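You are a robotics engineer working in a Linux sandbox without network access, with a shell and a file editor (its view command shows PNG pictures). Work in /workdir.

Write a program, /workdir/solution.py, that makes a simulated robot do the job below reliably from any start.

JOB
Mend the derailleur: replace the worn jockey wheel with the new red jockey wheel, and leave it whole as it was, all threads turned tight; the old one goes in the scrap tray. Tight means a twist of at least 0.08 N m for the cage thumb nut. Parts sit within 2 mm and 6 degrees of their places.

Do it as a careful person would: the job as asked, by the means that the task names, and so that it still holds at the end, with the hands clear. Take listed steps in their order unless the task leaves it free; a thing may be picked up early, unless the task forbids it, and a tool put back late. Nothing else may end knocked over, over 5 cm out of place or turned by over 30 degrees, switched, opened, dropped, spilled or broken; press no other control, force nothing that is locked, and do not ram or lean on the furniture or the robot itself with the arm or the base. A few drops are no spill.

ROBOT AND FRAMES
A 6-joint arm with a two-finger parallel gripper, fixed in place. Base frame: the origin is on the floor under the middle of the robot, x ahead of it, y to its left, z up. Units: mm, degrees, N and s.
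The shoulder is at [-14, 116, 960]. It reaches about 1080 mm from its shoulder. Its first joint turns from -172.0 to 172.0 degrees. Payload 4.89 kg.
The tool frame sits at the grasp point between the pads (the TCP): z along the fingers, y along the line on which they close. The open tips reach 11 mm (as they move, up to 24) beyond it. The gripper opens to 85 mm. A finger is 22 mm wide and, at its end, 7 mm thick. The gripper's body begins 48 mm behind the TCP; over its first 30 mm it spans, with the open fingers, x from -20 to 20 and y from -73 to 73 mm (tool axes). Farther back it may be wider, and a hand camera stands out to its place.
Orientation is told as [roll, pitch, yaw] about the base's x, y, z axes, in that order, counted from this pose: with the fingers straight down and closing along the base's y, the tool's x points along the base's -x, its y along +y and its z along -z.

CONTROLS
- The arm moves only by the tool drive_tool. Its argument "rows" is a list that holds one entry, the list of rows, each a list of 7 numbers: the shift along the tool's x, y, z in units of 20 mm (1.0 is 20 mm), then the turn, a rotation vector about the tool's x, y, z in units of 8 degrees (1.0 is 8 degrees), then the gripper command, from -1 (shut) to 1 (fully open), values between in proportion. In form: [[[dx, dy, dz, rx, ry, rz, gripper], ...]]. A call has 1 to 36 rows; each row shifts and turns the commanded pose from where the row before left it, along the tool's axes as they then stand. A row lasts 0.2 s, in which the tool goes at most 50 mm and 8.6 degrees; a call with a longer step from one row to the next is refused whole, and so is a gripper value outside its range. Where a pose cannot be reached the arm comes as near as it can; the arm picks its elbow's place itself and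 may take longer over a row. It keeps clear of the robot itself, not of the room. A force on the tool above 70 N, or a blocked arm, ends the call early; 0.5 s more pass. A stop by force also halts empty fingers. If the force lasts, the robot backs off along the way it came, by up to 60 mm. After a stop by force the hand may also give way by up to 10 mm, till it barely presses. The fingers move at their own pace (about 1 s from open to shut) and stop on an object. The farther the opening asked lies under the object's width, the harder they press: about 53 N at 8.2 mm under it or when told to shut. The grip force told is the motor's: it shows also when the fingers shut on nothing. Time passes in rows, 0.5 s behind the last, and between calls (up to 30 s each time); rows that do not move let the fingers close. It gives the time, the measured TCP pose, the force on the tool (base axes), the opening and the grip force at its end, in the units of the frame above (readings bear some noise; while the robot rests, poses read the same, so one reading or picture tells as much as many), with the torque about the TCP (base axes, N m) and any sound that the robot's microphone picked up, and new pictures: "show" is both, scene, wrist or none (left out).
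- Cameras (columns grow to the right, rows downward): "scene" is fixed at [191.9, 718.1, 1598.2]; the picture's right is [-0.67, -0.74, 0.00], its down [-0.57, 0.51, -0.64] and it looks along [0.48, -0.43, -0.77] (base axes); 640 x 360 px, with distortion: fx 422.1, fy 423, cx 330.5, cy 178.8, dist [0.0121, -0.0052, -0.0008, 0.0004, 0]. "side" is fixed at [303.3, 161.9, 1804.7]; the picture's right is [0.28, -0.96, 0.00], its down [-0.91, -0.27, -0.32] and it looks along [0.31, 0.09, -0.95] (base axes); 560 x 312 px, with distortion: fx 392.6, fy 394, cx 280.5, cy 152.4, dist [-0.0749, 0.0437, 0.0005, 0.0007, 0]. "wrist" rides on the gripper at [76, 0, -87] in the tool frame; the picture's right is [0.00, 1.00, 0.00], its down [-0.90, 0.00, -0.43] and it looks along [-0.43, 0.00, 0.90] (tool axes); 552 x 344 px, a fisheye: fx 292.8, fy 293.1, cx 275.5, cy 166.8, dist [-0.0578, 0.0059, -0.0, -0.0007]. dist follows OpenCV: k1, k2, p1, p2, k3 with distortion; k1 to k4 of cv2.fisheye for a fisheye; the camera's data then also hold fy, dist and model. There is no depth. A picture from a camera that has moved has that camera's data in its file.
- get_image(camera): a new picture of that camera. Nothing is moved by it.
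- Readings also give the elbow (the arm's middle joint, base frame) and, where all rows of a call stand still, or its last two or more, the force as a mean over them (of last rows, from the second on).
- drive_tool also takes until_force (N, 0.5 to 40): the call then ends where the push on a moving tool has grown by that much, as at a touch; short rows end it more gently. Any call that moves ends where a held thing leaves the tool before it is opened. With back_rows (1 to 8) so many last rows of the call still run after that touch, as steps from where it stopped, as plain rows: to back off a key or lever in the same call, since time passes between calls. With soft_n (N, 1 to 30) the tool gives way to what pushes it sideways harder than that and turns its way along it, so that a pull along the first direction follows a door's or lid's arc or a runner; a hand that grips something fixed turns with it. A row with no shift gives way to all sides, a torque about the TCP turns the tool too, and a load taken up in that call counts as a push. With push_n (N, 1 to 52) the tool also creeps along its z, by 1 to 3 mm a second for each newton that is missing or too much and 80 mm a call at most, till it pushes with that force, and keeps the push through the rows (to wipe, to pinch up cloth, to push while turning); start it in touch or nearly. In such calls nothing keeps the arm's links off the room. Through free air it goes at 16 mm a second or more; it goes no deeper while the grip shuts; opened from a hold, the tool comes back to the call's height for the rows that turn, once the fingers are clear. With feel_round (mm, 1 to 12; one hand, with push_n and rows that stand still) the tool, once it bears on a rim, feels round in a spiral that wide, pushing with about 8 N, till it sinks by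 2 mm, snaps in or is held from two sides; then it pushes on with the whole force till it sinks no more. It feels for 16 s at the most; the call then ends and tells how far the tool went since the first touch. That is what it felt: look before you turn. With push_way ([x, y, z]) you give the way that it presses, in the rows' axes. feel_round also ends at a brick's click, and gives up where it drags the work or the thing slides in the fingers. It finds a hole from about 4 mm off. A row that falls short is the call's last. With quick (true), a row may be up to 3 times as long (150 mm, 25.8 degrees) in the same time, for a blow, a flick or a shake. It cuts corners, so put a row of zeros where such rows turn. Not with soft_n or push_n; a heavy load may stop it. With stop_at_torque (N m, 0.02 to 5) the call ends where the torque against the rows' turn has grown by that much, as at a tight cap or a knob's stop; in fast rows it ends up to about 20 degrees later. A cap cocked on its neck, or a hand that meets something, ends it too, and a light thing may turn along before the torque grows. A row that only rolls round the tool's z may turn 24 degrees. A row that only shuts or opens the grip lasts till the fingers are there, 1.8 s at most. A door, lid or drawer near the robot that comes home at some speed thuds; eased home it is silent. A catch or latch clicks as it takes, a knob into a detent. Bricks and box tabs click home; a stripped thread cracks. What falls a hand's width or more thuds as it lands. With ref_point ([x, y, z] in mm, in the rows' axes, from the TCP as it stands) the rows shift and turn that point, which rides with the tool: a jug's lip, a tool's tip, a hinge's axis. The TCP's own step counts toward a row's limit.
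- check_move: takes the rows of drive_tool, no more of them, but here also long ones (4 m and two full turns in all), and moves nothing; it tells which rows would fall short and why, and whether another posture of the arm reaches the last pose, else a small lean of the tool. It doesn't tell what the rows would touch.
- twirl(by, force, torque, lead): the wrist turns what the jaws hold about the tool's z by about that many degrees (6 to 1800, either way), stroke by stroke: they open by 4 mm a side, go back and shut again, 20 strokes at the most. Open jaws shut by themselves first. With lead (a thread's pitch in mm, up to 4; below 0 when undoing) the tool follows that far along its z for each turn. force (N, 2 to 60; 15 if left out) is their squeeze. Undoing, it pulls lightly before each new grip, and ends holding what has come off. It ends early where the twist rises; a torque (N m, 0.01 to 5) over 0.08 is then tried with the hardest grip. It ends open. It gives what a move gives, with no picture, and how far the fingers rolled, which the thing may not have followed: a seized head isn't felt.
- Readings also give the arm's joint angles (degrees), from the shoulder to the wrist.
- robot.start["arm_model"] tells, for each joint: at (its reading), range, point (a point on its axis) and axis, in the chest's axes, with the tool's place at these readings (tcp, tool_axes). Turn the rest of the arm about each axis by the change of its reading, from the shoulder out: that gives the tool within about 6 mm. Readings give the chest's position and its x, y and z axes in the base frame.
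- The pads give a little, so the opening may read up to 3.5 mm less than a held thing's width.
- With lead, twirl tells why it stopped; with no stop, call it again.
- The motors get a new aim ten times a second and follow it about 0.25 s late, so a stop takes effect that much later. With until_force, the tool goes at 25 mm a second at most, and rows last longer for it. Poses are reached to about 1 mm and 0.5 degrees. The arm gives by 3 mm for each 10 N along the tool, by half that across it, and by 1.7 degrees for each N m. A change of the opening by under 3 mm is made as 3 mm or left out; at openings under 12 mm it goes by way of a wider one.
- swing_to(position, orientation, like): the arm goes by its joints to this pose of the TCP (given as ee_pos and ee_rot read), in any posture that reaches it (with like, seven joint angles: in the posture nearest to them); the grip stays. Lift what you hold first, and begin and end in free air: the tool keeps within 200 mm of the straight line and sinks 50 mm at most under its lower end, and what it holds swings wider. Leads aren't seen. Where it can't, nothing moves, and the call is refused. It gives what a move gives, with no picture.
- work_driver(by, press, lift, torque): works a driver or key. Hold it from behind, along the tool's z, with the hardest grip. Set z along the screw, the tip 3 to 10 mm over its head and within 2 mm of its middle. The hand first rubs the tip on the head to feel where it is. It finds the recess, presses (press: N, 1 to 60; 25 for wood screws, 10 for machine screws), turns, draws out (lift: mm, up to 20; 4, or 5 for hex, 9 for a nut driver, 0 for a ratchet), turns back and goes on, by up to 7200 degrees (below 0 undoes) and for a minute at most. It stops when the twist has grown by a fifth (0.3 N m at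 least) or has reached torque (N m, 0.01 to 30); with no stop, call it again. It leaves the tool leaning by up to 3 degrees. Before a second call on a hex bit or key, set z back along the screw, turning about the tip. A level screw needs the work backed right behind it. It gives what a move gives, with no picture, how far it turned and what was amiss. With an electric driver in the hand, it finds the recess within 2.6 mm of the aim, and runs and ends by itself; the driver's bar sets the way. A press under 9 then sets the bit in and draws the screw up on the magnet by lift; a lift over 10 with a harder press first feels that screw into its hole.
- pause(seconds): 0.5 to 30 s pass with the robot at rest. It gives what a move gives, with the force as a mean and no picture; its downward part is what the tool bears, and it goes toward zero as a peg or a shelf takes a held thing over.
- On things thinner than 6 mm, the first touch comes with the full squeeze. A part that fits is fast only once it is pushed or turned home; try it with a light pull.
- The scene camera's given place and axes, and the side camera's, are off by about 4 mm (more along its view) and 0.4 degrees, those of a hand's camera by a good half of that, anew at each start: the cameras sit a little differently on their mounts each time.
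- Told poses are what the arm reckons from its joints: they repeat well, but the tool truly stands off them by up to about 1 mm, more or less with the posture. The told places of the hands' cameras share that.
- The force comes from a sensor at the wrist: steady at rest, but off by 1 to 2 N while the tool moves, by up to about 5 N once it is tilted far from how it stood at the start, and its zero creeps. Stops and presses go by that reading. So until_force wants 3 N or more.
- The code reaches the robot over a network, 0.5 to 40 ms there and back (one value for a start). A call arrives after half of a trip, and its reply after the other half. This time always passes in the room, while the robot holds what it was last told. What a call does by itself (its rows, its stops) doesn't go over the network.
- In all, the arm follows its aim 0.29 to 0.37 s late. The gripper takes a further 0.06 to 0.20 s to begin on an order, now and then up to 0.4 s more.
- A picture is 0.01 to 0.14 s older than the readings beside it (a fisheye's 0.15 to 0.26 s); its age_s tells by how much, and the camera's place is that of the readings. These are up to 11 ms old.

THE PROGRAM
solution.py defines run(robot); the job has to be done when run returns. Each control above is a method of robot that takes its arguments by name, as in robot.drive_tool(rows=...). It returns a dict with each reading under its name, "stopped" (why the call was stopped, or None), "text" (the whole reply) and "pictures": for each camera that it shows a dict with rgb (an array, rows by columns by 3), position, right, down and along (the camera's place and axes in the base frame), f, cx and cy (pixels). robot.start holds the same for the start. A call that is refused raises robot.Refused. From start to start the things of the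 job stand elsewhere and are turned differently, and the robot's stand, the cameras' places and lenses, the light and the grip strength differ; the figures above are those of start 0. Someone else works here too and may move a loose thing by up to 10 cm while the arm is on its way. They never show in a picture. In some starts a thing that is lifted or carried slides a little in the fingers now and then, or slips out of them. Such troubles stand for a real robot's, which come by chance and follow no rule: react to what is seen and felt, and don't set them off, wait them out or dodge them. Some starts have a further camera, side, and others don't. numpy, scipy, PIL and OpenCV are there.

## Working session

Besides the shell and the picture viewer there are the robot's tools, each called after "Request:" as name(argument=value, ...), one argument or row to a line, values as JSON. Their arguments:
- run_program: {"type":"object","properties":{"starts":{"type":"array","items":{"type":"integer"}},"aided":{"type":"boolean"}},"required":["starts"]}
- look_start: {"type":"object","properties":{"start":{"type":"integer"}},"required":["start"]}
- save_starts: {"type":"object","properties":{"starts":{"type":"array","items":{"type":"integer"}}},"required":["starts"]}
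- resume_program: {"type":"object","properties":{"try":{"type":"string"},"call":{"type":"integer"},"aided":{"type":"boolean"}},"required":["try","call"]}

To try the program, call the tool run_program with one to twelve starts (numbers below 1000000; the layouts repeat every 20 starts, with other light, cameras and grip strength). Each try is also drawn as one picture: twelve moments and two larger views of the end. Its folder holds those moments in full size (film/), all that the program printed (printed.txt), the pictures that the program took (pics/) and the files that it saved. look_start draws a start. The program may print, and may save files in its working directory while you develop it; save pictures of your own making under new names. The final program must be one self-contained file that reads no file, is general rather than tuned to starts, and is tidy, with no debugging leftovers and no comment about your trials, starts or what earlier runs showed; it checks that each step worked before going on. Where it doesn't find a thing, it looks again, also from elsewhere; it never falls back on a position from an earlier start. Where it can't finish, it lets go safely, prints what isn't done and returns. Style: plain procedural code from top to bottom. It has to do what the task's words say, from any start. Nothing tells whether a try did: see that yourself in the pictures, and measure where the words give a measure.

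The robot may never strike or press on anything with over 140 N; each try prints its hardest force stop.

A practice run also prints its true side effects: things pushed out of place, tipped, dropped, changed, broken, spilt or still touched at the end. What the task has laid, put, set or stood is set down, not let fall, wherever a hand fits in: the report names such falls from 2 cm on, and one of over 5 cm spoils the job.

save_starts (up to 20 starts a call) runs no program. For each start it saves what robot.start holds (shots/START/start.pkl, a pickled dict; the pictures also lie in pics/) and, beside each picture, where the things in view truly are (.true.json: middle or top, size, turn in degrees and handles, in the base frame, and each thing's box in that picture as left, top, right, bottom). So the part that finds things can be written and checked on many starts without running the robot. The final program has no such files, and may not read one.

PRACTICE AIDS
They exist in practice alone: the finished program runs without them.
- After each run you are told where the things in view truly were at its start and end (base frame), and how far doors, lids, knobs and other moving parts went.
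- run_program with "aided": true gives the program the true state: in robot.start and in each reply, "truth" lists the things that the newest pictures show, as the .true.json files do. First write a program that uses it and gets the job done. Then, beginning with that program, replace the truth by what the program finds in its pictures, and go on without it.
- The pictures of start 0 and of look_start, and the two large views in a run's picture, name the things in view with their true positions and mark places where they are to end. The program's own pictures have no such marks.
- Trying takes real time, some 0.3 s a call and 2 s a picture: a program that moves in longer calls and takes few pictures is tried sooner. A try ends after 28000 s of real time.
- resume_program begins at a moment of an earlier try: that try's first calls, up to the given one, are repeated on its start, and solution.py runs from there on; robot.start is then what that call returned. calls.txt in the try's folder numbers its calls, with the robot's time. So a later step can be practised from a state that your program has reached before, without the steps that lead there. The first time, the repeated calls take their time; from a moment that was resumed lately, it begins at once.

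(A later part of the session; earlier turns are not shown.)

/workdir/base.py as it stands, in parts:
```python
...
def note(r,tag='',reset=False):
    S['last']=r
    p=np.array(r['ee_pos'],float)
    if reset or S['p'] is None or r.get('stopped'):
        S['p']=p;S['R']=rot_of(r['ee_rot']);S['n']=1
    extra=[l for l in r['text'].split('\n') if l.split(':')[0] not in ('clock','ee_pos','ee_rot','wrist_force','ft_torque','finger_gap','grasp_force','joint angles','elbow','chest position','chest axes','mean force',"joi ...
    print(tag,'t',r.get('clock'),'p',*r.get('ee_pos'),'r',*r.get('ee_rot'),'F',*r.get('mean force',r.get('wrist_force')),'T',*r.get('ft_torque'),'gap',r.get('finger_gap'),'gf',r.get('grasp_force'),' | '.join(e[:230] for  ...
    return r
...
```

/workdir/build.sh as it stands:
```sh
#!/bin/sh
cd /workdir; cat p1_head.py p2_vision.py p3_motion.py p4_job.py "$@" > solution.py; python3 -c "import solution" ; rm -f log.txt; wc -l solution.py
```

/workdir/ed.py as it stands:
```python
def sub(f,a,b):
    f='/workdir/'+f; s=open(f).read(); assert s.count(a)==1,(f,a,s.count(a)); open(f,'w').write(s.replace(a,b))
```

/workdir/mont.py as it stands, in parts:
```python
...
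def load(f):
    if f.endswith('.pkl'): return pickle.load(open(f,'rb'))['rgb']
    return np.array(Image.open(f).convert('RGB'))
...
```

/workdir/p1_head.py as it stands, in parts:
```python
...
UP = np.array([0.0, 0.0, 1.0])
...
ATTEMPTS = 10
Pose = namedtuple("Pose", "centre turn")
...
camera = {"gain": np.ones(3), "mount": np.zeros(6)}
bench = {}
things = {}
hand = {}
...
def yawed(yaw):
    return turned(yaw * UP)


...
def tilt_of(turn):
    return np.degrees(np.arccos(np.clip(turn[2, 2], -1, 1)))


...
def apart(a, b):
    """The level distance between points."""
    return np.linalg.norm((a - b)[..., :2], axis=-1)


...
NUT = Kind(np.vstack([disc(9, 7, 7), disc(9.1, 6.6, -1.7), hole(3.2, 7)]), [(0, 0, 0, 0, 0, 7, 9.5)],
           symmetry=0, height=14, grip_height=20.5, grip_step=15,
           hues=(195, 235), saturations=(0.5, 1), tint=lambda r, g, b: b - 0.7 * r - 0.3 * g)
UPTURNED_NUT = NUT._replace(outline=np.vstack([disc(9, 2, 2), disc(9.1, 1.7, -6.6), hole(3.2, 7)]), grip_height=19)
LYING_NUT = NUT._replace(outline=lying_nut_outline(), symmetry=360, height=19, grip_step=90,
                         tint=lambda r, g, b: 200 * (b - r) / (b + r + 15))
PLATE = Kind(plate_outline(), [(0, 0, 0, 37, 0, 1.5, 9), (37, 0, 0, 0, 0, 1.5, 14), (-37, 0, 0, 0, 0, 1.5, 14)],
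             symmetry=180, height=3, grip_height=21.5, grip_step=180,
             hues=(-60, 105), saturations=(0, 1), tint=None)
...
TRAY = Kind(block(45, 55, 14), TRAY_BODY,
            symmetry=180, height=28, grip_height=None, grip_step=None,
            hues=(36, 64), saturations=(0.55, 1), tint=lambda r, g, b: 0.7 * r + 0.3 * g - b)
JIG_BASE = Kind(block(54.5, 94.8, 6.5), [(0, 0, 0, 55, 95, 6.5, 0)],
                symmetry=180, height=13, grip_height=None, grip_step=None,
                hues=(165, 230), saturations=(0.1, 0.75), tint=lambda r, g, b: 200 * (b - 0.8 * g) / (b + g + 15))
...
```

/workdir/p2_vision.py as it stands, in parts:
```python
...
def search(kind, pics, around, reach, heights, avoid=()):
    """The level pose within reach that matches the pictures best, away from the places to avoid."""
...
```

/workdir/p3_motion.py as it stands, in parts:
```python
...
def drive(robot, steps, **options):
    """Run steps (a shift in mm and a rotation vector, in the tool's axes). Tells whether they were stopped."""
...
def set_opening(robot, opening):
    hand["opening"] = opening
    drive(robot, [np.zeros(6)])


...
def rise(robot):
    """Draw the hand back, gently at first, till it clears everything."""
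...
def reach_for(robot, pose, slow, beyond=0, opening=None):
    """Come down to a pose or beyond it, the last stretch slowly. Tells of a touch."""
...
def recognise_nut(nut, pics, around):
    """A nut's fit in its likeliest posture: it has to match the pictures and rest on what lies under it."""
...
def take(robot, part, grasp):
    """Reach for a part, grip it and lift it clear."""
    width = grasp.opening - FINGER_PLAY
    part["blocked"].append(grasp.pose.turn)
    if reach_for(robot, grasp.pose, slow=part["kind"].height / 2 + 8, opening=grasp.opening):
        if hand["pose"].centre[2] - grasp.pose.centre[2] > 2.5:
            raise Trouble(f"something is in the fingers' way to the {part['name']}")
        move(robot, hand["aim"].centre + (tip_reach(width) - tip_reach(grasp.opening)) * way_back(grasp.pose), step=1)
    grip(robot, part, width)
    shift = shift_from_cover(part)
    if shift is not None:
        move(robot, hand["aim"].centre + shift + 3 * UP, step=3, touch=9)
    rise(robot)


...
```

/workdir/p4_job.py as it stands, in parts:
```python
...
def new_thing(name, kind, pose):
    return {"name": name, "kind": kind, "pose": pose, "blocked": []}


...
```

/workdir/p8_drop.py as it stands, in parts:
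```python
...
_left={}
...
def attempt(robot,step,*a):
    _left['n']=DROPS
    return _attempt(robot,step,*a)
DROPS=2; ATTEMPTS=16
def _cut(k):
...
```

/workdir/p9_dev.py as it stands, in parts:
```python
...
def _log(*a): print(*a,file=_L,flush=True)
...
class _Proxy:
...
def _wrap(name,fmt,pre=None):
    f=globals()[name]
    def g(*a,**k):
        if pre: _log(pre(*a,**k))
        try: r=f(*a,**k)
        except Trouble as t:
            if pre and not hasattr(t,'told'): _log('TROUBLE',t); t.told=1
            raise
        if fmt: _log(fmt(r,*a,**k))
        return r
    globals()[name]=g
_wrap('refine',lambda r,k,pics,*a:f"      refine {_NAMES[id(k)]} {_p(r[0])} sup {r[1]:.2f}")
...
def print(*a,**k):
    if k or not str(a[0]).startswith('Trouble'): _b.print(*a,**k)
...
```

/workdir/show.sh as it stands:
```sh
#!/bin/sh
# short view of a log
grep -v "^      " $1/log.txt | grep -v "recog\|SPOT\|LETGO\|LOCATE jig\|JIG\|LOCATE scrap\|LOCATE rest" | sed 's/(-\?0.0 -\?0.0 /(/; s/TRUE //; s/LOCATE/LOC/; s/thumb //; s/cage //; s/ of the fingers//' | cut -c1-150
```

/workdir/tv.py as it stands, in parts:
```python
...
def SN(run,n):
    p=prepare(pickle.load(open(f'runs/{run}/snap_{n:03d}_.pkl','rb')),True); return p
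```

```bash
cd /workdir && cat > p6_check.py <<'E'

# ---- dev only: measure the twist that the nuts hold
_clear=clear_away
def clear_away(robot):
    for stud in bench['studs']:
        reach_for(robot,Pose(stud+NUT.grip_height*UP,bench['jig'].turn),slow=8,opening=31)
        set_opening(robot,0)
        note(robot.pause(seconds=1)); z=hand['reply']['ft_torque'][2]; out=[]
        for i in range(10):
            drive(robot,[np.r_[0,0,0,0,0,-0.7],np.zeros(6),np.zeros(6)])
            out.append((round(hand['reply']['ft_torque'][2]-z,2),hand['reply']['ee_rot'][2]))
        _log('  TWIST',out)
        set_opening(robot,31); note(robot.pause(seconds=1),fresh_aim=True); rise(robot)
    _clear(robot)
E
./build.sh p6_check.py p9_dev.py
```

```text
1273 solution.py
```

Request:
run_program(
  starts=[15,3],
  aided=true,
)

```text
start 15: the program ran to its end; ended at 1179 s after 343 calls; force stops 0; side effects: none; picture: runs/022_start15/film.png
truly, at the start (base frame, mm): black jockey wheel middle [730.0, 337.0, 810.0], turned -90.0 degrees; red jockey wheel middle [725.0, 500.0, 768.0], turned -90.0 degrees; cage plate middle [730.0, 300.0, 815.0], turned -90.0 degrees; cage thumb nut middle [730.0, 337.0, 824.0], turned -90.0 degrees; cage thumb nut middle [730.0, 263.0, 824.0], turned -90.0 degrees; worn jockey wheel middle [730.0, 263.0, 810.0], turned -90.0 degrees; scrap top [735.0, 75.0, 756.0], turned -90.0 degrees
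truly, at the end (base frame, mm): black jockey wheel middle [730.0, 337.0, 810.0], turned -90.0 degrees; red jockey wheel middle [730.0, 263.0, 810.0], turned -90.0 degrees; cage plate middle [730.0, 300.0, 815.0], turned -90.0 degrees; cage thumb nut middle [730.0, 337.0, 824.0], turned -107.0 degrees; cage thumb nut middle [730.0, 263.0, 824.0], turned -126.0 degrees; worn jockey wheel middle [735.0, 75.0, 760.0], turned -89.0 degrees; scrap top [735.0, 75.0, 756.0], turned -90.0 degrees; derailleur in its jig middle [730.0, 300.0, 790.0], turned -90.0 degrees; derailleur board middle [715.0, 300.0, 754.0], turned -90.0 degrees; scrap tray middle [735.0, 75.0, 766.0], turned -90.0 degrees; carton leaflet middle [1039.0, 530.0, 873.0], turned -90.0 degrees; derailleur leaflet middle [1047.0, 60.0, 873.0], turned -76.0 degrees
The derailleur is mended.

start 3: the program ran to its end; ended at 1256 s after 374 calls; force stops 0; side effects: none; picture: runs/022_start3/film.png
truly, at the start (base frame, mm): black jockey wheel middle [680.0, 337.0, 810.0], turned -90.0 degrees; red jockey wheel middle [675.0, 500.0, 768.0], turned -90.0 degrees; cage plate middle [680.0, 300.0, 815.0], turned -90.0 degrees; cage thumb nut middle [680.0, 337.0, 824.0], turned -90.0 degrees; cage thumb nut middle [680.0, 263.0, 824.0], turned -90.0 degrees; worn jockey wheel middle [680.0, 263.0, 810.0], turned -90.0 degrees; scrap top [685.0, 75.0, 756.0], turned -90.0 degrees
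truly, at the end (base frame, mm): black jockey wheel middle [680.0, 336.0, 810.0], turned -90.0 degrees; red jockey wheel middle [680.0, 262.0, 810.0], turned -90.0 degrees; cage plate middle [680.0, 299.0, 815.0], turned -90.0 degrees; cage thumb nut middle [680.0, 337.0, 824.0], turned -107.0 degrees; cage thumb nut middle [680.0, 263.0, 824.0], turned -123.0 degrees; worn jockey wheel middle [686.0, 75.0, 760.0], turned -89.0 degrees; scrap top [685.0, 75.0, 756.0], turned -90.0 degrees; derailleur in its jig middle [680.0, 300.0, 790.0], turned -90.0 degrees; derailleur board middle [665.0, 300.0, 754.0], turned -90.0 degrees; scrap tray middle [685.0, 75.0, 766.0], turned -90.0 degrees; carton leaflet middle [989.0, 530.0, 873.0], turned -90.0 degrees; derailleur leaflet middle [963.0, 73.0, 873.0], turned -87.0 degrees
The derailleur is mended.
```

```bash
cd /workdir; for r in 022_start15 022_start3; do ./show.sh runs/$r | grep -v "^  LOC" ; grep TWIST runs/$r/log.txt; done
```

```text
STEP measure_derailleur call 0 t 0.0
  STUDS (729.7 300.3 827.7)(0.0) mount (1.09 1.34 2.78 -0.24 -0.10 -0.09) (730 300 815) y-90.0 t0
  FEEL 830.88 diff -3.78
  STUDS (729.7 300.3 823.9)(0.0) mount (1.11 -0.26 6.18 -0.23 -0.11 -0.09) (730 300 815) y-90.0 t0
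STEP park_nut call 28 t 43.8
  LOWER left 0.1
STEP park_nut call 57 t 273.6
  LOWER left 0.1
STEP take_off_plate call 86 t 505.5
  TAKE (729.8 300.6 837.5)(90.1) open 28 cost 0.0 lack 0.0
  LOWER left 1.4
STEP scrap_worn_wheel call 103 t 538.6
  TAKE (729.6 263.5 828.4)(0.5) open 57 cost 0.0 lack 0.0
  LOWER left 1.0
STEP fit_new_wheel call 140 t 588.8
  TAKE (724.8 500.4 785.7)(0.1) open 57 cost 0.0 lack 0.0
  HELD new wheel (-0.3 0.5 -18.9)(0.1 0.3 16.4) world (730.3 264.2 849.2)(16.4) (730 263 849) y-90.0 t0
  LOWER left 0.2
STEP fit_plate call 167 t 630.4
  TAKE (635.1 500.8 786.7)(89.5) open 28 cost 0.0 lack 0.0
  HELD plate (-0.1 -0.1 -22.5)(-0.2 0.1 -0.1) world (729.6 299.8 847.4)(0.2 0.3 89.6) (730 299 847) y-90.0 t0
  LOWER left 2.2
  FEEL 816.48 diff -0.40
  FEEL 816.58 diff -0.30
STEP fit_nut call 209 t 697.9
  TAKE (614.8 263.3 780.0)(-0.0) open 30 cost 0.0 lack 0.0
  HELD nut (0.3 0.1 -21.6)(-0.2 0.2 -0.0) world (730.3 262.8 847.6)(0.0) (730 262 847) y-133.0 t0
  LOWER left 0.7
  FEEL 830.88 diff 0.00
STEP fit_nut call 251 t 907.8
  TAKE (614.1 336.9 779.4)(0.0) open 30 cost 0.0 lack 0.0
  HELD nut (0.2 -0.1 -20.8)(-0.2) world (729.8 337.5 848.6)(0.0 0.0 -0.0) (730 337 849) y-112.0 t0
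  LOWER left 0.0
  FEEL 830.98 diff 0.10
STEP scrap_worn_wheel call 294 t 1113.0
  TWIST [(-0.15, 0.2), (-0.14, 0.9), (-0.15, 1.7), (-0.14, 2.2), (-0.15, 2.9), (-0.13, 3.7), (-0.15, 4.4), (-0.14, 5.3), (-0.13, 5.8), (-0.14, 6.5)]
  TWIST [(-0.12, 0.4), (-0.14, 1.1), (-0.14, 1.9), (-0.13, 2.7), (-0.15, 3.4), (-0.13, 4.2), (-0.14, 4.7), (-0.14, 5.4), (-0.11, 6.2), (-0.14, 7.0)]
END 1178.8
  TWIST [(-0.15, 0.2), (-0.14, 0.9), (-0.15, 1.7), (-0.14, 2.2), (-0.15, 2.9), (-0.13, 3.7), (-0.15, 4.4), (-0.14, 5.3), (-0.13, 5.8), (-0.14, 6.5)]
  TWIST [(-0.12, 0.4), (-0.14, 1.1), (-0.14, 1.9), (-0.13, 2.7), (-0.15, 3.4), (-0.13, 4.2), (-0.14, 4.7), (-0.14, 5.4), (-0.11, 6.2), (-0.14, 7.0)]
STEP measure_derailleur call 0 t 0.0
  STUDS (680.2 299.5 821.9)(0.0) mount (-1.74 1.82 2.70 -0.22 0.06 -0.19) (680 300 815) y-90.0 t0
  FEEL 830.78 diff 1.87
  STUDS (680.2 299.5 823.8)(0.0) mount (-1.72 2.63 1.01 -0.22 0.06 -0.18) (680 300 815) y-90.0 t0
STEP park_nut call 28 t 44.3
  LOWER left 0.9
STEP park_nut call 57 t 269.6
  LOWER left -0.8
STEP take_off_plate call 86 t 505.0
  TAKE (680.2 299.8 837.8)(90.0) open 28 cost 0.0 lack 0.0
TROUBLE the fingers did not close on the plate
STEP take_off_plate call 98 t 526.6
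  TAKE (680.6 300.1 839.6)(0.0 -15.0 90.0) open 28 cost 18.3 lack 0.0
  LOWER left 0.9
  TAKE (584.0 181.3 774.7)(89.3) open 28 cost 0.0 lack 0.0
  LOWER left 0.8
STEP scrap_worn_wheel call 135 t 605.7
  TAKE (680.0 262.7 828.5)(0.2) open 57 cost 0.0 lack 0.0
  LOWER left 1.1
STEP fit_new_wheel call 172 t 656.5
  TAKE (676.2 499.4 784.2)(-0.0) open 57 cost 0.0 lack 0.0
  HELD new wheel (-0.3 0.6 -18.5)(0.1 -0.2 16.3) world (680.4 263.0 851.3)(16.3) (679 263 853) y-90.0 t0
  LOWER left 20.8
STEP fit_plate call 202 t 703.7
  TAKE (585.0 499.4 787.5)(89.6) open 28 cost 0.0 lack 0.0
  HELD plate (-0.9 -0.1 -22.5)(-0.2 0.2 -0.2) world (680.6 298.7 846.9)(-0.1 0.0 89.6) (680 299 846) y-90.0 t0
  LOWER left 2.4
  FEEL 816.58 diff -0.20
  FEEL 816.28 diff -0.50
STEP fit_nut call 245 t 774.4
  TAKE (565.5 262.4 779.7)(0.0) open 30 cost 0.0 lack 0.0
  HELD nut (-0.5 0.1 -21.9)(-0.0 0.1 -0.0) world (680.2 262.1 846.7)(-0.0) (680 262 847) y-133.0 t0
  LOWER left 0.6
  FEEL 830.68 diff -0.10
STEP fit_nut call 285 t 985.2
  TAKE (565.2 335.5 779.6)(-0.0) open 30 cost 0.0 lack 0.0
  HELD nut (0.5 0.1 -22.0)(0.1 -0.1 0.2) world (681.0 336.0 847.3)(0.0) (681 336 847) y-113.0 t0
  LOWER left 0.4
  FEEL 830.68 diff -0.10
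STEP scrap_worn_wheel call 325 t 1189.8
  TWIST [(-0.15, 0.4), (-0.15, 1.2), (-0.15, 1.9), (-0.15, 2.7), (-0.16, 3.2), (-0.15, 4.0), (-0.14, 4.8), (-0.15, 5.5), (-0.13, 6.0), (-0.12, 6.9)]
  TWIST [(-0.11, 0.4), (-0.13, 1.2), (-0.11, 1.9), (-0.11, 2.7), (-0.11, 3.5), (-0.12, 4.2), (-0.1, 5.0), (-0.11, 5.4), (-0.12, 6.2), (-0.09, 6.9)]
END 1256.1
  TWIST [(-0.15, 0.4), (-0.15, 1.2), (-0.15, 1.9), (-0.15, 2.7), (-0.16, 3.2), (-0.15, 4.0), (-0.14, 4.8), (-0.15, 5.5), (-0.13, 6.0), (-0.12, 6.9)]
  TWIST [(-0.11, 0.4), (-0.13, 1.2), (-0.11, 1.9), (-0.11, 2.7), (-0.11, 3.5), (-0.12, 4.2), (-0.1, 5.0), (-0.11, 5.4), (-0.12, 6.2), (-0.09, 6.9)]
```

View /workdir/runs/022_start15/film.png

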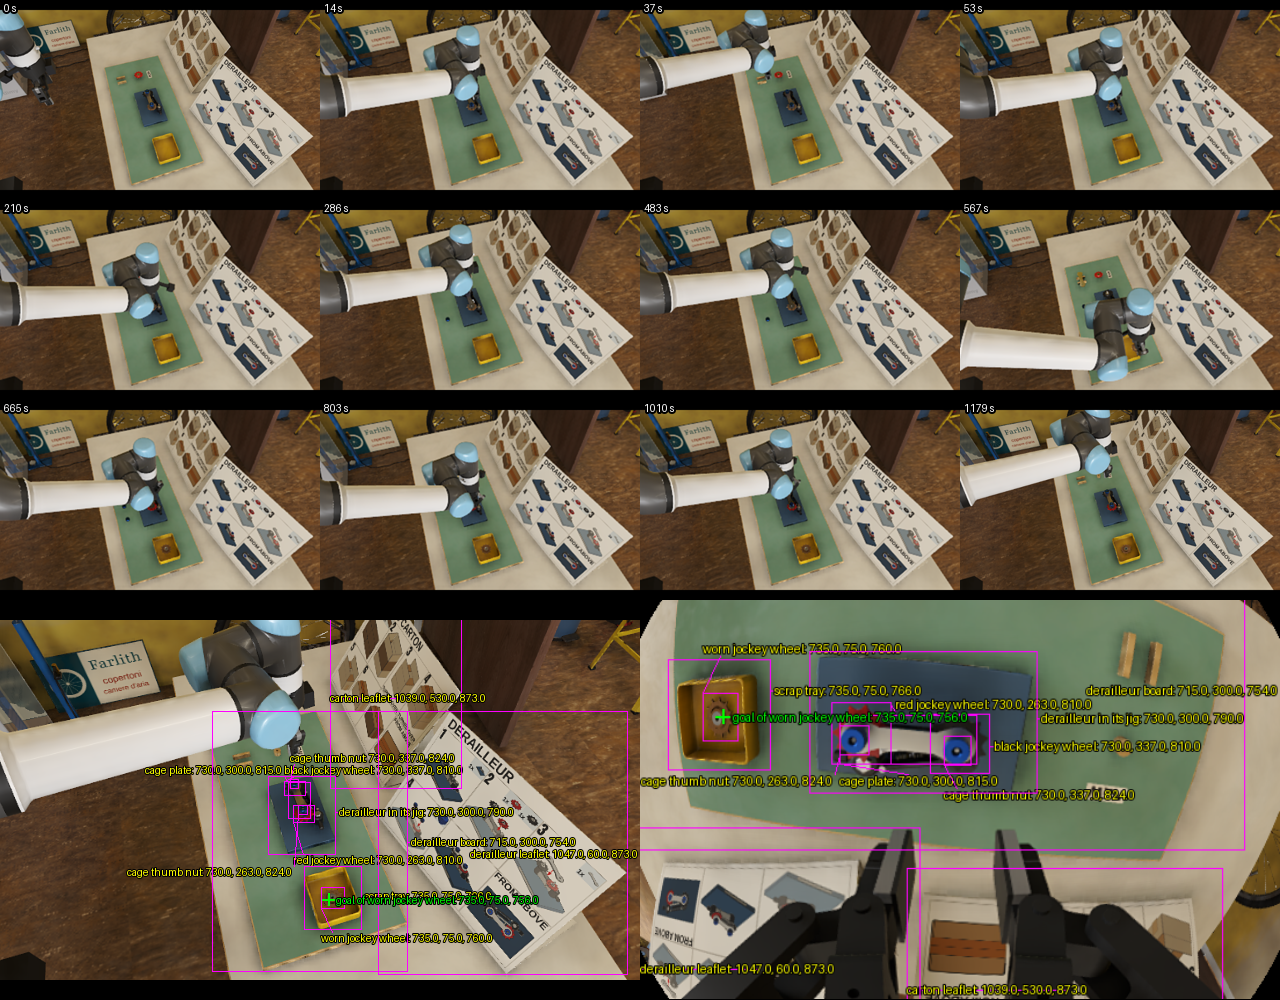

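```bash
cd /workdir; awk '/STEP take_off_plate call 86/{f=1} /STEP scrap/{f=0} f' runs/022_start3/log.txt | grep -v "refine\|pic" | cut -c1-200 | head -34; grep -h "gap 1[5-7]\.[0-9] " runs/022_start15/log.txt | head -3
```

```text
STEP take_off_plate call 86 t 505.0
      #87 drive  t 507.1 (710.4 254.4 869.0) (0.0 0.1 -0.3) F (0.6 0.8 0.2) Tz 0.0 gap 85.3 0.2 
      #89 drive  t 508.6 (710.0 344.5 868.9) (-0.1 0.0 -0.3) F (1.2 0.2 -0.1) Tz -0.02 gap 85.3 0.0 
    recog plate (680.2 299.8 816.3)(0.0 -0.0 90.0) sup 0.78 col 0.98
  LOCATE cage plate (680.2 299.8 816.3)(0.0 -0.0 90.0) TRUE (680 300 815) y-90.0 t0
      -
  TAKE (680.2 299.8 837.8)(0.0 -0.0 90.0) open 28 cost 0.0 lack 0.0
      #91 drive  t 514.1 (680.5 299.9 869.0) (0.0 -0.2 89.9) F (0.7 0.7 0.2) Tz 0.0 gap 28.9 0.1 
      #92 drive  t 515.0 (680.5 299.9 868.9) (0.0 -0.2 89.9) F (0.5 0.8 0.4) Tz 0.0 gap 28.9 0.1 
      #93 drive {'until_force': 5} t 516.7 (680.6 300.2 847.4) (0.0 -0.2 89.9) F (1.5 0.3 0.6) Tz 0.0 gap 28.9 0.0 
      #94 drive {'until_force': 3} t 519.4 (680.5 300.1 839.0) (-0.1 -0.2 89.9) F (0.5 0.1 0.0) Tz 0.01 gap 28.9 0.1 
      #95 drive  t 521.7 (680.7 300.1 841.0) (-0.2 -0.2 89.9) F (1.0 0.3 3.2) Tz -0.01 gap 9.1 0.1 
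      #96 drive  t 523.4 (680.7 300.1 841.0) (-0.1 -0.2 89.9) F (1.2 0.6 -0.2) Tz -0.01 gap 28.3 0.0 
TROUBLE the fingers did not close on the cage plate
      #97 drive {'until_force': 12} t 525.5 (680.1 299.9 864.9) (-0.1 -0.2 89.9) F (0.5 0.3 0.0) Tz -0.01 gap 28.3 0.2 
      #98 drive  t 526.6 (679.8 299.9 869.7) (-0.1 -0.2 89.9) F (0.6 0.4 -1.0) Tz -0.01 gap 28.3 0.1 
STEP take_off_plate call 98 t 526.6
      #99 drive  t 529.8 (709.9 254.7 869.5) (0.0 -0.2 -0.4) F (0.5 1.2 -0.1) Tz 0.0 gap 85.3 0.0 
      #101 drive  t 531.4 (710.4 345.0 869.3) (0.0 -0.2 -0.3) F (1.2 0.8 0.3) Tz -0.01 gap 85.3 0.1 
    recog plate (680.6 299.8 816.0)(0.0 -0.0 90.0) sup 0.77 col 0.98
  LOCATE cage plate (680.6 299.8 816.0)(0.0 -0.0 90.0) TRUE (680 300 815) y-90.0 t0
      -
  TAKE (680.6 300.1 839.6)(0.0 -15.0 90.0) open 28 cost 18.3 lack 0.0
      #103 drive  t 536.9 (681.1 289.7 879.0) (0.0 -15.0 90.1) F (1.7 -0.3 -0.3) Tz 0.05 gap 28.3 0.1 
      #104 drive  t 537.8 (681.0 289.8 878.8) (0.0 -15.0 90.0) F (1.6 -0.2 -0.2) Tz 0.05 gap 28.3 0.0 
      #105 drive {'until_force': 5} t 539.9 (680.6 297.8 849.2) (0.1 -15.0 90.0) F (1.9 -0.4 0.0) Tz 0.08 gap 28.3 0.2 
      #106 drive {'until_force': 3} t 542.5 (680.4 300.5 840.9) (0.0 -15.0 90.0) F (1.2 0.2 0.3) Tz 0.05 gap 28.3 0.0 
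      #107 drive  t 543.8 (680.4 300.5 840.9) (0.0 -15.0 90.0) F (1.1 0.1 0.5) Tz 0.05 gap 16.1 21.4 
      -
      #108 drive {'until_force': 12} t 545.9 (680.8 293.4 866.2) (0.0 -15.0 90.0) F (1.2 -0.5 -0.5) Tz 0.03 gap 16.1 20.9 
      #109 drive  t 547.0 (680.8 289.9 879.2) (0.0 -15.0 90.0) F (1.3 -0.4 -0.8) Tz 0.04 gap 16.1 21.3 
      #110 drive  t 550.3 (595.7 299.6 940.5) (-0.2 0.2 -0.6) F (0.2 0.7 -0.2) Tz 0.0 gap 16.1 21.1 
  SPOT (583.2 181.5 751.8)
      -
      #77 twirl {'by': -1800, 'force': 30, 'lead': -0.8} t 482.9 (729.8 337.5 854.6) (-0.2 -0.6 169.5) F (-0.7 0.1 -0.2) Tz -0.01 gap 17.5 45.1 fingers rolled: -530.0 | strokes: 4 | stopped: it has come off its thread and is still held
      #78 drive  t 484.4 (729.7 337.5 854.5) (-0.2 -0.6 169.5) F (-0.6 0.1 -0.2) Tz 0.0 gap 17.5 27.7 
      #79 drive {'until_force': 12} t 485.8 (729.4 337.4 869.1) (-0.2 -0.6 169.5) F (-0.1 0.0 -0.3) Tz 0.0 gap 17.5 27.8 
```

```bash
cd /workdir && python3 - <<'E'
from ed import sub
sub('p3_motion.py','''slow=part["kind"].height / 2 + 8, opening=grasp.opening):''','''slow=part["kind"].height / 2 + 8, beyond=1.2, opening=grasp.opening):''')
sub('p8_drop.py',"    _left['n']=DROPS\n","    _left['n']=DROPS.get(step.__name__ if step.__name__!='g' else step.real,0)\n")
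sub('p8_drop.py',"DROPS=2; ATTEMPTS=16","DROPS={'park_nut':1,'fit_nut':3}; ATTEMPTS=16")
sub('p9_dev.py',"    globals()[name]=g","    g.real=name; globals()[name]=g")
E
./build.sh p9_dev.py p8_drop.py; cat p8_drop.py | head -12
```

```text
1280 solution.py

# ---- dev only: deliberate drops
import random as _rnd
_left={}
_attempt=attempt
def attempt(robot,step,*a):
    _left['n']=DROPS.get(step.__name__ if step.__name__!='g' else step.real,0)
    return _attempt(robot,step,*a)
DROPS={'park_nut':1,'fit_nut':3}; ATTEMPTS=16
def _cut(k):
    rows=k['rows'][0]
    if not hand['part'] or len(k)>1 or not _left.get('n') or tilt_of(hand['held'].turn)>5: return False
```

Request:
run_program(
  starts=[10,1],
  aided=true,
)

```text
start 10: the program ran to its end; ended at 2222 s after 838 calls; force stops 0; side effects: none; picture: runs/023_start10/film.png
truly, at the start (base frame, mm): black jockey wheel middle [680.0, 387.0, 810.0], turned -90.0 degrees; red jockey wheel middle [675.0, 550.0, 768.0], turned -90.0 degrees; cage plate middle [680.0, 350.0, 815.0], turned -90.0 degrees; cage thumb nut middle [680.0, 387.0, 824.0], turned -90.0 degrees; cage thumb nut middle [680.0, 313.0, 824.0], turned -90.0 degrees; worn jockey wheel middle [680.0, 313.0, 810.0], turned -90.0 degrees; scrap top [685.0, 125.0, 756.0], turned -90.0 degrees
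truly, at the end (base frame, mm): black jockey wheel middle [680.0, 386.0, 810.0], turned -90.0 degrees; red jockey wheel middle [680.0, 313.0, 810.0], turned -90.0 degrees; cage plate middle [680.0, 350.0, 815.0], turned -90.0 degrees; cage thumb nut middle [680.0, 387.0, 824.0], turned 14.0 degrees; cage thumb nut middle [679.0, 313.0, 824.0], turned 66.0 degrees; worn jockey wheel middle [684.0, 124.0, 760.0], turned -89.0 degrees; scrap top [685.0, 125.0, 756.0], turned -90.0 degrees; scrap tray middle [685.0, 125.0, 766.0], turned -90.0 degrees; derailleur in its jig middle [680.0, 350.0, 790.0], turned -90.0 degrees; derailleur board middle [665.0, 350.0, 754.0], turned -90.0 degrees; derailleur leaflet middle [959.0, 72.0, 873.0], turned -96.0 degrees
The derailleur is mended.

start 1: the program ran to its end; ended at 2460 s after 992 calls; force stops 0; side effects: none; picture: runs/023_start1/film.png
truly, at the start (base frame, mm): black jockey wheel middle [580.0, 337.0, 810.0], turned -90.0 degrees; red jockey wheel middle [575.0, 500.0, 768.0], turned -90.0 degrees; cage plate middle [580.0, 300.0, 815.0], turned -90.0 degrees; cage thumb nut middle [580.0, 337.0, 824.0], turned -90.0 degrees; cage thumb nut middle [580.0, 263.0, 824.0], turned -90.0 degrees; worn jockey wheel middle [580.0, 263.0, 810.0], turned -90.0 degrees; scrap top [585.0, 75.0, 756.0], turned -90.0 degrees; scrap tray middle [585.0, 75.0, 766.0], turned -90.0 degrees; derailleur leaflet middle [863.0, 66.0, 873.0], turned -85.0 degrees
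truly, at the end (base frame, mm): black jockey wheel middle [580.0, 336.0, 810.0], turned -90.0 degrees; red jockey wheel middle [580.0, 263.0, 810.0], turned -90.0 degrees; cage plate middle [580.0, 300.0, 815.0], turned -90.0 degrees; cage thumb nut middle [580.0, 337.0, 824.0], turned -158.0 degrees; cage thumb nut middle [580.0, 263.0, 824.0], turned -114.0 degrees; worn jockey wheel middle [585.0, 75.0, 760.0], turned -89.0 degrees; scrap top [585.0, 75.0, 756.0], turned -90.0 degrees; scrap tray middle [585.0, 75.0, 766.0], turned -90.0 degrees; derailleur in its jig middle [580.0, 300.0, 790.0], turned -90.0 degrees; derailleur leaflet middle [863.0, 66.0, 873.0], turned -85.0 degrees; derailleur board middle [565.0, 300.0, 754.0], turned -90.0 degrees
The derailleur is mended.
```

```bash
cd /workdir; for r in 023_start10 023_start1; do echo == $r; ./show.sh runs/$r | awk '/STEP fit_nut/{f=1} f' | grep -v "HELD\|FEEL\|LOWER\|STEP fit_nut\|slipped" | sed 's/ open 3. / /; s/from (.*//' | awk '{k=$1; if(k=="LOC"&&p=="LOC"){last=$0;next} if(last!=""){print last; last=""} ; if(k=="LOC"){last=$0} else print; p=k}' | cut -c1-90; done
```

```text
== 023_start10
  LOC nut (555.6 296.6 760.2)(-93.4) (555 296 761) y-180.0 t90
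STEP park_nut call 269 t 812.9
  LOC nut (555.9 296.3 760.6)(-92.6) (555 296 761) y-180.0 t90
  TAKE (555.9 296.3 781.1)(-2.6) open 26 cost 0.0 lack 0.0
  LOC nut (568.9 338.5 760.1)(-92.0) (568 339 761) y180.0 t90
STEP tip_nut call 300 t 875.1
  TAKE (568.2 319.4 775.1)(-0.0 48.0 -92.0) cost 0.0 lack 0.0
TROUBLE the fingers did not close on the nut
  LOC nut (564.7 273.8 760.2)(94.5) (564 274 761) y-175.0 t90
STEP park_nut call 321 t 923.1
  LOC nut (564.7 273.6 760.5)(94.7) (564 274 761) y-175.0 t90
  TAKE (564.7 273.6 781.0)(4.7) open 26 cost 0.0 lack 0.0
  LOC nut (564.8 318.4 759.9)(89.6) (565 319 761) y-180.0 t90
STEP tip_nut call 352 t 985.7
  TAKE (565.0 337.6 774.9)(0.0 48.0 89.6) cost 0.0 lack 0.0
  LOC nut (565.4 318.8 757.9)(0.0) (565 319 759) y-113.0 t0
  TAKE (565.4 318.8 778.4)(0.0) cost 0.0 lack 0.0
DROP row 3 of 4 
  LOC nut (561.7 387.2 757.6)(4.0 -13.9 0.8) (559 387 759) y-69.0 t0
  TAKE (556.8 385.7 777.4)(4.0 -13.9 0.8) cost 3.4 lack 0.6
DROP row 0 of 6 
  LOC nut (553.4 251.5 759.7)(-122.2) (553 251 761) y-31.0 t90
STEP park_nut call 439 t 1151.8
  LOC nut (553.5 251.3 760.5)(-121.4) (553 251 761) y-31.0 t90
  TAKE (553.5 251.3 781.0)(-31.4) open 26 cost 0.0 lack 0.0
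DROP row 3 of 4 
  LOC nut (553.0 215.4 758.0)(-0.0) (552 216 759) y-73.0 t180
STEP park_nut call 483 t 1230.6
  LOC nut (552.5 215.7 759.5)(-0.0) (552 216 759) y-73.0 t180
  TAKE (552.5 215.7 778.5)(-0.0) cost 0.0 lack 0.0
  LOC nut (564.3 312.1 759.8)(0.0) (564 312 759) y-67.0 t180
STEP tip_nut call 514 t 1291.4
  TAKE (564.4 302.6 780.1)(0.0 -25.0 90.2) cost 0.0 lack 0.0
  LOC nut (564.9 318.2 759.6)(-90.0) (564 318 761) y1.0 t90
STEP tip_nut call 531 t 1340.8
  TAKE (564.9 299.1 774.6)(-0.0 48.0 -90.0) cost 0.0 lack 0.0
  LOC nut (565.1 318.4 758.3)(-0.0) (565 318 759) y67.0 t0
  TAKE (565.1 318.4 778.8)(-0.0) cost 0.0 lack 0.0
  LOC nut (553.3 386.5 759.7)(101.1) (553 387 761) y11.0 t90
STEP park_nut call 591 t 1607.7
  LOC nut (553.3 386.2 759.9)(102.3) (553 387 761) y11.0 t90
  TAKE (553.3 386.2 780.4)(12.3) open 26 cost 0.0 lack 0.0
DROP row 0 of 2 
  LOC nut (555.5 269.4 761.6)(-173.6) (555 270 761) y96.0 t90
STEP park_nut call 647 t 1705.1
  LOC nut (555.7 269.6 761.0)(-172.7) (555 270 761) y96.0 t90
  TAKE (555.7 269.6 781.5)(7.3) cost 0.0 lack 0.0
DROP row 10 of 11 
  LOC nut (613.3 344.5 761.5)(-65.4) (613 345 761) y25.0 t90
STEP park_nut call 683 t 1774.0
  LOC nut (612.9 344.6 762.2)(-68.5) (613 345 761) y25.0 t90
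  TAKE (605.5 341.7 782.7)(21.5) open 26 cost 4.8 lack 1.5
DROP row 0 of 3 
  LOC nut (611.1 345.7 760.8)(-65.0) (611 346 761) y25.0 t90
STEP park_nut call 719 t 1840.5
  LOC nut (611.1 345.9 761.4)(-66.5) (611 346 761) y25.0 t90
  TAKE (603.8 342.7 781.9)(23.5) open 26 cost 4.8 lack 0.3
  LOC nut (565.5 387.8 760.6)(-91.2) (565 387 761) y0.0 t90
STEP tip_nut call 750 t 1902.4
  TAKE (565.1 368.7 775.6)(-0.0 48.0 -91.2) cost 0.0 lack 0.0
  LOC nut (566.8 387.3 761.7)(2.8 -12.4 0.6) (566 387 759) y21.0 t0
  TAKE (562.8 386.4 780.2)(-0.6 -12.7 16.0) cost 0.5 lack 0.0
TROUBLE a nut has fallen over
  LOC nut (562.4 349.2 757.5)(0.0) (562 349 759) y7.0 t0
  TAKE (562.4 349.2 778.0)(0.0) cost 0.0 lack 0.0
STEP scrap_worn_wheel call 829 t 2211.4
  LOC worn wheel (684.3 124.9 760.2)(-14.7) (684 124 760) y-89.0 t0
END 2222.1
== 023_start1
  LOC nut (455.6 242.6 758.7)(0.0) (456 242 759) y-84.0 t0
  TAKE (455.6 242.6 779.2)(0.0) cost 0.0 lack 0.0
DROP row -1 of 5 
  LOC nut (402.1 355.5 746.8)(6.2 -29.0 -0.8) (400 354 749) y-28.0 t90
STEP park_nut call 322 t 897.9
  LOC nut (400.6 353.9 746.8)(64.4) (400 354 749) y-28.0 t90
  TAKE (400.6 353.9 767.3)(-25.6) open 26 cost 0.0 lack 3.0
TROUBLE something is in the fingers' way to the nut
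  LOC nut (402.2 355.3 747.2)(9.0 -41.0 2.3) (400 354 749) y-28.0 t90
STEP park_nut call 398 t 1033.2
  LOC nut (402.2 355.4 747.0)(6.4 -30.2 0.3) (400 354 749) y-28.0 t90
  TAKE (393.0 353.0 766.1)(5.5 -0.3 3.5) cost 28.3 lack 0.0
TROUBLE the fingers did not close on the nut
  LOC nut (401.6 354.9 746.2)(92.9) (401 355 749) y5.0 t90
STEP park_nut call 476 t 1172.8
  LOC nut (401.3 354.7 745.8)(93.3) (401 355 749) y5.0 t90
  TAKE (396.0 354.4 768.3)(0.0 15.0 3.3) open 26 cost 21.3 lack 0.0
  UNCOVER (-5.0 8.7 0.0)
  LOC nut (463.3 248.9 761.5)(90.7) (463 249 761) y1.0 t90
STEP tip_nut call 508 t 1240.5
  TAKE (463.1 268.1 776.4)(0.0 48.0 90.7) cost 0.0 lack 0.0
  LOC nut (462.9 250.8 758.7)(0.0) (463 251 759) y-66.0 t0
  TAKE (462.9 250.8 779.2)(0.0) cost 0.0 lack 0.0
TROUBLE the fingers did not close on the nut
  LOC nut (442.3 157.6 757.8)(0.0) (442 157 759) y-40.0 t0
  TAKE (442.3 157.6 778.3)(0.0) cost 0.0 lack 0.0
DROP row 4 of 6 
  LOC nut (529.3 262.8 772.7)(-0.0) (530 263 773) y95.0 t180
STEP park_nut call 576 t 1372.0
  LOC nut (529.3 262.7 773.5)(-0.0) (530 263 773) y95.0 t180
  TAKE (529.3 262.7 792.5)(-0.0) cost 0.0 lack 0.0
DROP row 1 of 3 
  LOC nut (493.3 256.0 759.8)(-0.0) (494 256 759) y111.0 t180
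STEP park_nut call 612 t 1426.5
  LOC nut (493.7 255.8 759.1)(-0.0) (494 256 759) y111.0 t180
  TAKE (493.7 255.8 778.1)(-0.0) cost 0.0 lack 0.0
  LOC nut (455.1 231.1 759.0)(0.0) (455 231 759) y114.0 t180
STEP tip_nut call 643 t 1478.2
  TAKE (455.1 221.6 779.3)(0.0 -25.0 90.0) cost 0.0 lack 0.0
  LOC nut (454.9 238.0 761.1)(-90.7) (455 237 761) y180.0 t90
STEP tip_nut call 662 t 1527.2
  TAKE (454.6 218.9 776.1)(-0.0 48.0 -90.7) cost 0.0 lack 0.0
  LOC nut (456.0 236.9 758.5)(-0.0) (456 237 759) y-111.0 t0
  TAKE (456.0 236.9 779.0)(-0.0) cost 0.0 lack 0.0
  LOC nut (474.1 293.7 758.8)(-0.0) (474 293 759) y146.0 t180
STEP park_nut call 721 t 1793.6
  LOC nut (473.5 293.5 759.5)(-0.0) (474 293 759) y146.0 t180
  TAKE (473.5 293.5 778.5)(-0.0) cost 0.0 lack 0.0
  LOC nut (465.1 337.5 758.8)(-0.0) (465 337 759) y148.0 t180
STEP tip_nut call 752 t 1846.5
  TAKE (465.1 328.1 779.0)(0.0 -25.0 90.0) cost 0.0 lack 0.0
  LOC nut (465.9 345.5 759.1)(-90.2) (466 345 761) y-180.0 t90
STEP tip_nut call 771 t 1893.8
  TAKE (465.8 326.3 774.1)(-0.0 48.0 -90.2) cost 0.0 lack 0.1
  LOC nut (466.4 348.5 758.7)(-0.0) (467 348 759) y-157.0 t0
  TAKE (466.4 348.5 779.2)(-0.0) cost 0.0 lack 0.0
DROP row 3 of 4 
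  LOC nut (579.8 263.7 823.4)(3.9 -2.2 0.4) (580 263 824) y-114.0 t0
STEP park_nut call 819 t 1994.2
  LOC nut (476.7 317.3 761.4)(142.0) (477 317 761) y-129.0 t90
  TAKE (476.7 317.3 781.9)(-38.0) cost 0.0 lack 0.0
  LOC nut (456.7 357.9 760.9)(-90.0) (457 357 761) y0.0 t90
STEP tip_nut call 866 t 2084.3
  TAKE (456.7 338.8 775.9)(-0.0 48.0 -90.0) cost 0.0 lack 0.0
  LOC nut (457.9 357.6 758.1)(0.0) (458 357 759) y67.0 t0
  TAKE (457.9 357.6 778.6)(0.0) cost 0.0 lack 0.0
DROP row 3 of 5 
  LOC nut (532.5 344.8 773.9)(-0.0) (533 344 773) y68.0 t0
  TAKE (532.5 344.8 794.4)(-0.0) cost 0.0 lack 0.0
DROP row 1 of 2 
  LOC nut (469.0 324.7 758.5)(-0.0) (469 325 759) y-147.0 t0
  TAKE (469.0 324.7 779.0)(-0.0) cost 0.0 lack 0.0
STEP scrap_worn_wheel call 983 t 2449.7
  LOC worn wheel (585.1 75.4 760.8)(-14.8) (585 75 760) y-89.0 t0
END 2460.1
```

```bash
cd /workdir && cat > t23.py <<'E'
# all close nut looks in logs: pairs of pics followed by recog nut
import re,sys,glob,pickle,numpy as np
out=[]
for run in sys.argv[1:]:
    pics=[]; seen=False
    for l in open(f'runs/{run}/log.txt'):
        m=re.search(r' pic (\d+)',l)
        if m: pics.append(int(m[1])); seen=False
        if l.startswith('    recog nut') and not seen:
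            seen=True; out.append((run,pics[-2],pics[-1]))
pickle.dump(out,open('nutlooks.pkl','wb')); print(len(out))
E
python3 t23.py 023_start10 023_start1 015_start13 015_start16 013_start9 022_start3 022_start15
grep -B32 "LOCATE thumb nut (561.7 387.2" runs/023_start10/log.txt | grep -v drive | cut -c1-110 | tail -32; grep "STUDS" runs/023_start*/log.txt | cut -c1-140
```

```text
179
      #410 pic 108
      #412 pic 109
      refine nut (558.0 384.6 766.1)(0.0 0.0 0.0) sup 0.42
      refine nut (560.7 384.3 764.4)(-38.1 -10.2 11.7) sup 0.60
      refine nut (562.9 386.9 761.0)(5.1 -67.8 -0.8) sup 0.52
      refine nut (561.2 386.0 758.1)(-9.9 -9.3 3.9) sup 0.81
      refine nut (561.7 387.2 757.6)(4.0 -13.9 0.8) sup 0.87
      refine nut (560.7 386.9 757.6)(0.4 -4.3 0.6) sup 0.80
      refine nut (561.3 387.4 757.6)(5.8 -10.2 0.2) sup 0.85
      refine nut (561.0 387.5 757.6)(7.1 -7.1 -1.4) sup 0.85
      refine nut (560.4 387.2 757.7)(3.6 -1.6 -0.5) sup 0.80
      refine nut (558.9 388.6 762.1)(33.9 3.8 2.6) sup 0.56
      refine nut (559.2 387.3 758.4)(7.9 21.3 -1.1) sup 0.63
      refine nut (557.7 387.2 768.5)(69.2 1.1 2.4) sup 0.39
      refine nut (559.3 387.0 759.2)(1.8 41.8 -0.4) sup 0.54
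    recog nut (561.7 387.2 757.6)(4.0 -13.9 0.8) sup 0.87 col 1.00
      refine cage t (557.2 384.0 773.4)(0.0 -0.0 0.0) sup 0.37
      refine cage t (558.8 387.0 769.2)(-39.8 -3.6 4.3) sup 0.55
      refine cage t (558.1 385.8 766.5)(10.3 -66.2 -1.2) sup 0.49
      refine cage t (560.4 386.8 762.4)(-2.8 -8.7 3.0) sup 0.77
      refine cage t (560.5 386.9 762.2)(3.1 -13.2 0.6) sup 0.82
      refine cage t (560.4 386.9 762.1)(1.3 -9.6 1.2) sup 0.80
      refine cage t (560.5 387.0 762.2)(3.3 -10.7 0.1) sup 0.81
      refine cage t (560.4 387.0 762.2)(5.5 -9.7 -1.7) sup 0.82
      refine cage t (560.4 387.0 762.3)(3.6 -7.3 -0.7) sup 0.81
      refine cage t (560.1 386.8 763.1)(16.5 -5.6 -2.7) sup 0.75
      refine cage t (560.2 386.9 762.6)(5.5 -1.8 -1.8) sup 0.77
      refine cage t (559.4 385.1 767.4)(47.6 4.7 6.4) sup 0.53
      refine cage t (561.5 385.8 767.6)(8.2 47.9 -1.5) sup 0.48
    recog cage t (560.5 386.9 762.2)(3.1 -13.2 0.6) sup 0.82 col 1.00
  LOCATE thumb nut (561.7 387.2 757.6)(4.0 -13.9 0.8) TRUE (559 387 759) y-69.0 t0
runs/023_start1/log.txt:  STUDS (579.9 300.1 826.9)(0.0 0.0 -0.0) mount (-0.04 2.01 3.38 -0.31 -0.05 0.14) TRUE (580 300 815) y-90.0 t0
runs/023_start1/log.txt:  STUDS (579.9 300.1 823.7)(0.0 0.0 -0.0) mount (-0.03 0.66 6.24 -0.31 -0.05 0.15) TRUE (580 300 815) y-90.0 t0
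runs/023_start10/log.txt:  STUDS (680.2 349.7 820.3)(0.0 0.0 -0.0) mount (-4.41 -0.97 2.38 -0.25 -0.09 0.11) TRUE (680 350 815) y-90.0 t0
runs/023_start10/log.txt:  STUDS (680.2 349.7 823.9)(0.0 0.0 -0.0) mount (-4.44 0.60 -0.88 -0.24 -0.08 0.11) TRUE (680 350 815) y-90.0 t0
```

```bash
cd /workdir && cat > t24.py <<'E'
import re,sys,pickle,time
from multiprocessing import Pool
exec(open('tv.py').read()); exec(open('p3_motion.py').read()); exec(open('p4_job.py').read())
cv2.setNumThreads(1)
def setup(run):
    l=[l for l in open(f'runs/{run}/log.txt') if 'STUDS' in l][1]
    v=[float(x) for x in re.findall(r'-?\d+\.\d+',l)]; C=np.array(v[:3]); T=yawed(v[5])
    P=lambda d,y=0:Pose(C+np.array(d,float),T@yawed(y))
    bench.update({'board':P((-15,0,-72)),'jig':P((0,0,0)),'studs':C+np.outer([-37,37],T[:,1]),'travel':C[2]+45})
    for k,(a,b,c) in {'first nut':('thumb nut',NUT,P((-115,-37,-65))),'second nut':('thumb nut',NUT,P((-115,37,-65))),'plate':('cage plate',PLATE,P((0,0,-8.5),90)),
        'base':('jig',JIG_BASE,P((0,0,-65.5))),'tray':('scrap tray',TRAY,P((5,-225,-58)))}.items(): things[k]=new_thing(a,b,c)
def one(look):
    run,a,b=look; setup(run)
    pics=[SN(run,a),SN(run,b)]; camera['mount']=pics[0]['mount']
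    mid=(pics[0]['ee'][0]+pics[1]['ee'][0])/2; around=mid-pics[0]['ee'][1]@[30,0,0]
    ts=sorted([t for t in pics[0]['truth']+pics[1]['truth'] if 'nut' in t['name']],key=lambda t:apart(np.array(t['centre']),around))
    if not ts or apart(np.array(ts[0]['centre']),around)>25: return None
    c=np.array(ts[0]['centre']); others=[t for t in ts if apart(np.array(t['centre']),c)>10]
    things['second nut']['pose']=Pose(np.array(others[0]['centre']) if others else np.zeros(3),np.eye(3))
    t=time.time(); fit=recognise_nut(things['first nut'],pics,around); t=time.time()-t
    want={0:NUT,1:LYING_NUT,2:UPTURNED_NUT}[round(ts[0]['tilt']/90)]
    return look,fit.kind is want,ts[0]['tilt'],(fit.pose.centre-c).round(1),round(tilt_of(fit.pose.turn)),round(fit.support,2),t,c
if __name__=='__main__':
    R=[r for r in Pool(4).map(one,pickle.load(open('nutlooks.pkl','rb'))) if r]
    bad=[r for r in R if not r[1] or np.linalg.norm(r[3][:2])>2 or abs(r[3][2])>2.5 or r[4]>3 or r[5]<0.68]
    for r in bad: print(*r[:6],r[7])
    print(len(R),'bad',len(bad),'time',np.mean([r[6] for r in R]).round(2))
E
nproc; OMP_NUM_THREADS=1 OPENBLAS_NUM_THREADS=1 timeout 560 python3 t24.py
```

```text
2
('023_start1', 82, 83) True 90 [ 0.5 -0.4 -1.5] 0 0.57 [400. 354. 749.]
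('023_start1', 93, 94) True 90 [ 0.6 -0.1 -1.5] 0 0.59 [400. 354. 749.]
('023_start1', 97, 98) True 90 [ 0.7 -0.7 -1.7] 0 0.55 [400. 354. 749.]
('023_start1', 105, 106) True 90 [ 0.9 -0.2 -2. ] 0 0.59 [400. 354. 749.]
('023_start1', 109, 110) True 90 [ 0.6 -0.1 -2.3] 0 0.59 [400. 354. 749.]
('023_start1', 113, 114) True 90 [ 0.5 -0.1 -1.8] 0 0.59 [400. 354. 749.]
('023_start1', 117, 118) True 90 [ 0.4 -0.5 -1. ] 0 0.62 [400. 354. 749.]
('023_start1', 128, 129) True 90 [ 0.9 -0.2 -1.5] 0 0.57 [400. 354. 749.]
('023_start1', 132, 133) False 90 [ 0.3  1.5 -3.2] 0 0.54 [400. 354. 749.]
('023_start1', 140, 141) False 90 [ 1.3  1.1 -4.1] 17 0.57 [400. 354. 749.]
('023_start1', 144, 145) True 90 [ 0.6 -0.2 -1. ] 0 0.56 [400. 354. 749.]
('023_start1', 154, 155) True 90 [ 0.2  0.  -2.3] 0 0.62 [401. 355. 749.]
('023_start1', 158, 159) True 90 [ 0.6 -0.1 -2.7] 0 0.65 [401. 355. 749.]
('023_start1', 163, 164) True 90 [ 0.3  0.4 -2.4] 0 0.67 [401. 355. 749.]
('023_start1', 165, 166) True 90 [-1.2  1.1 -2.2] 0 0.63 [401. 355. 749.]
142 bad 15 time 6.81
```

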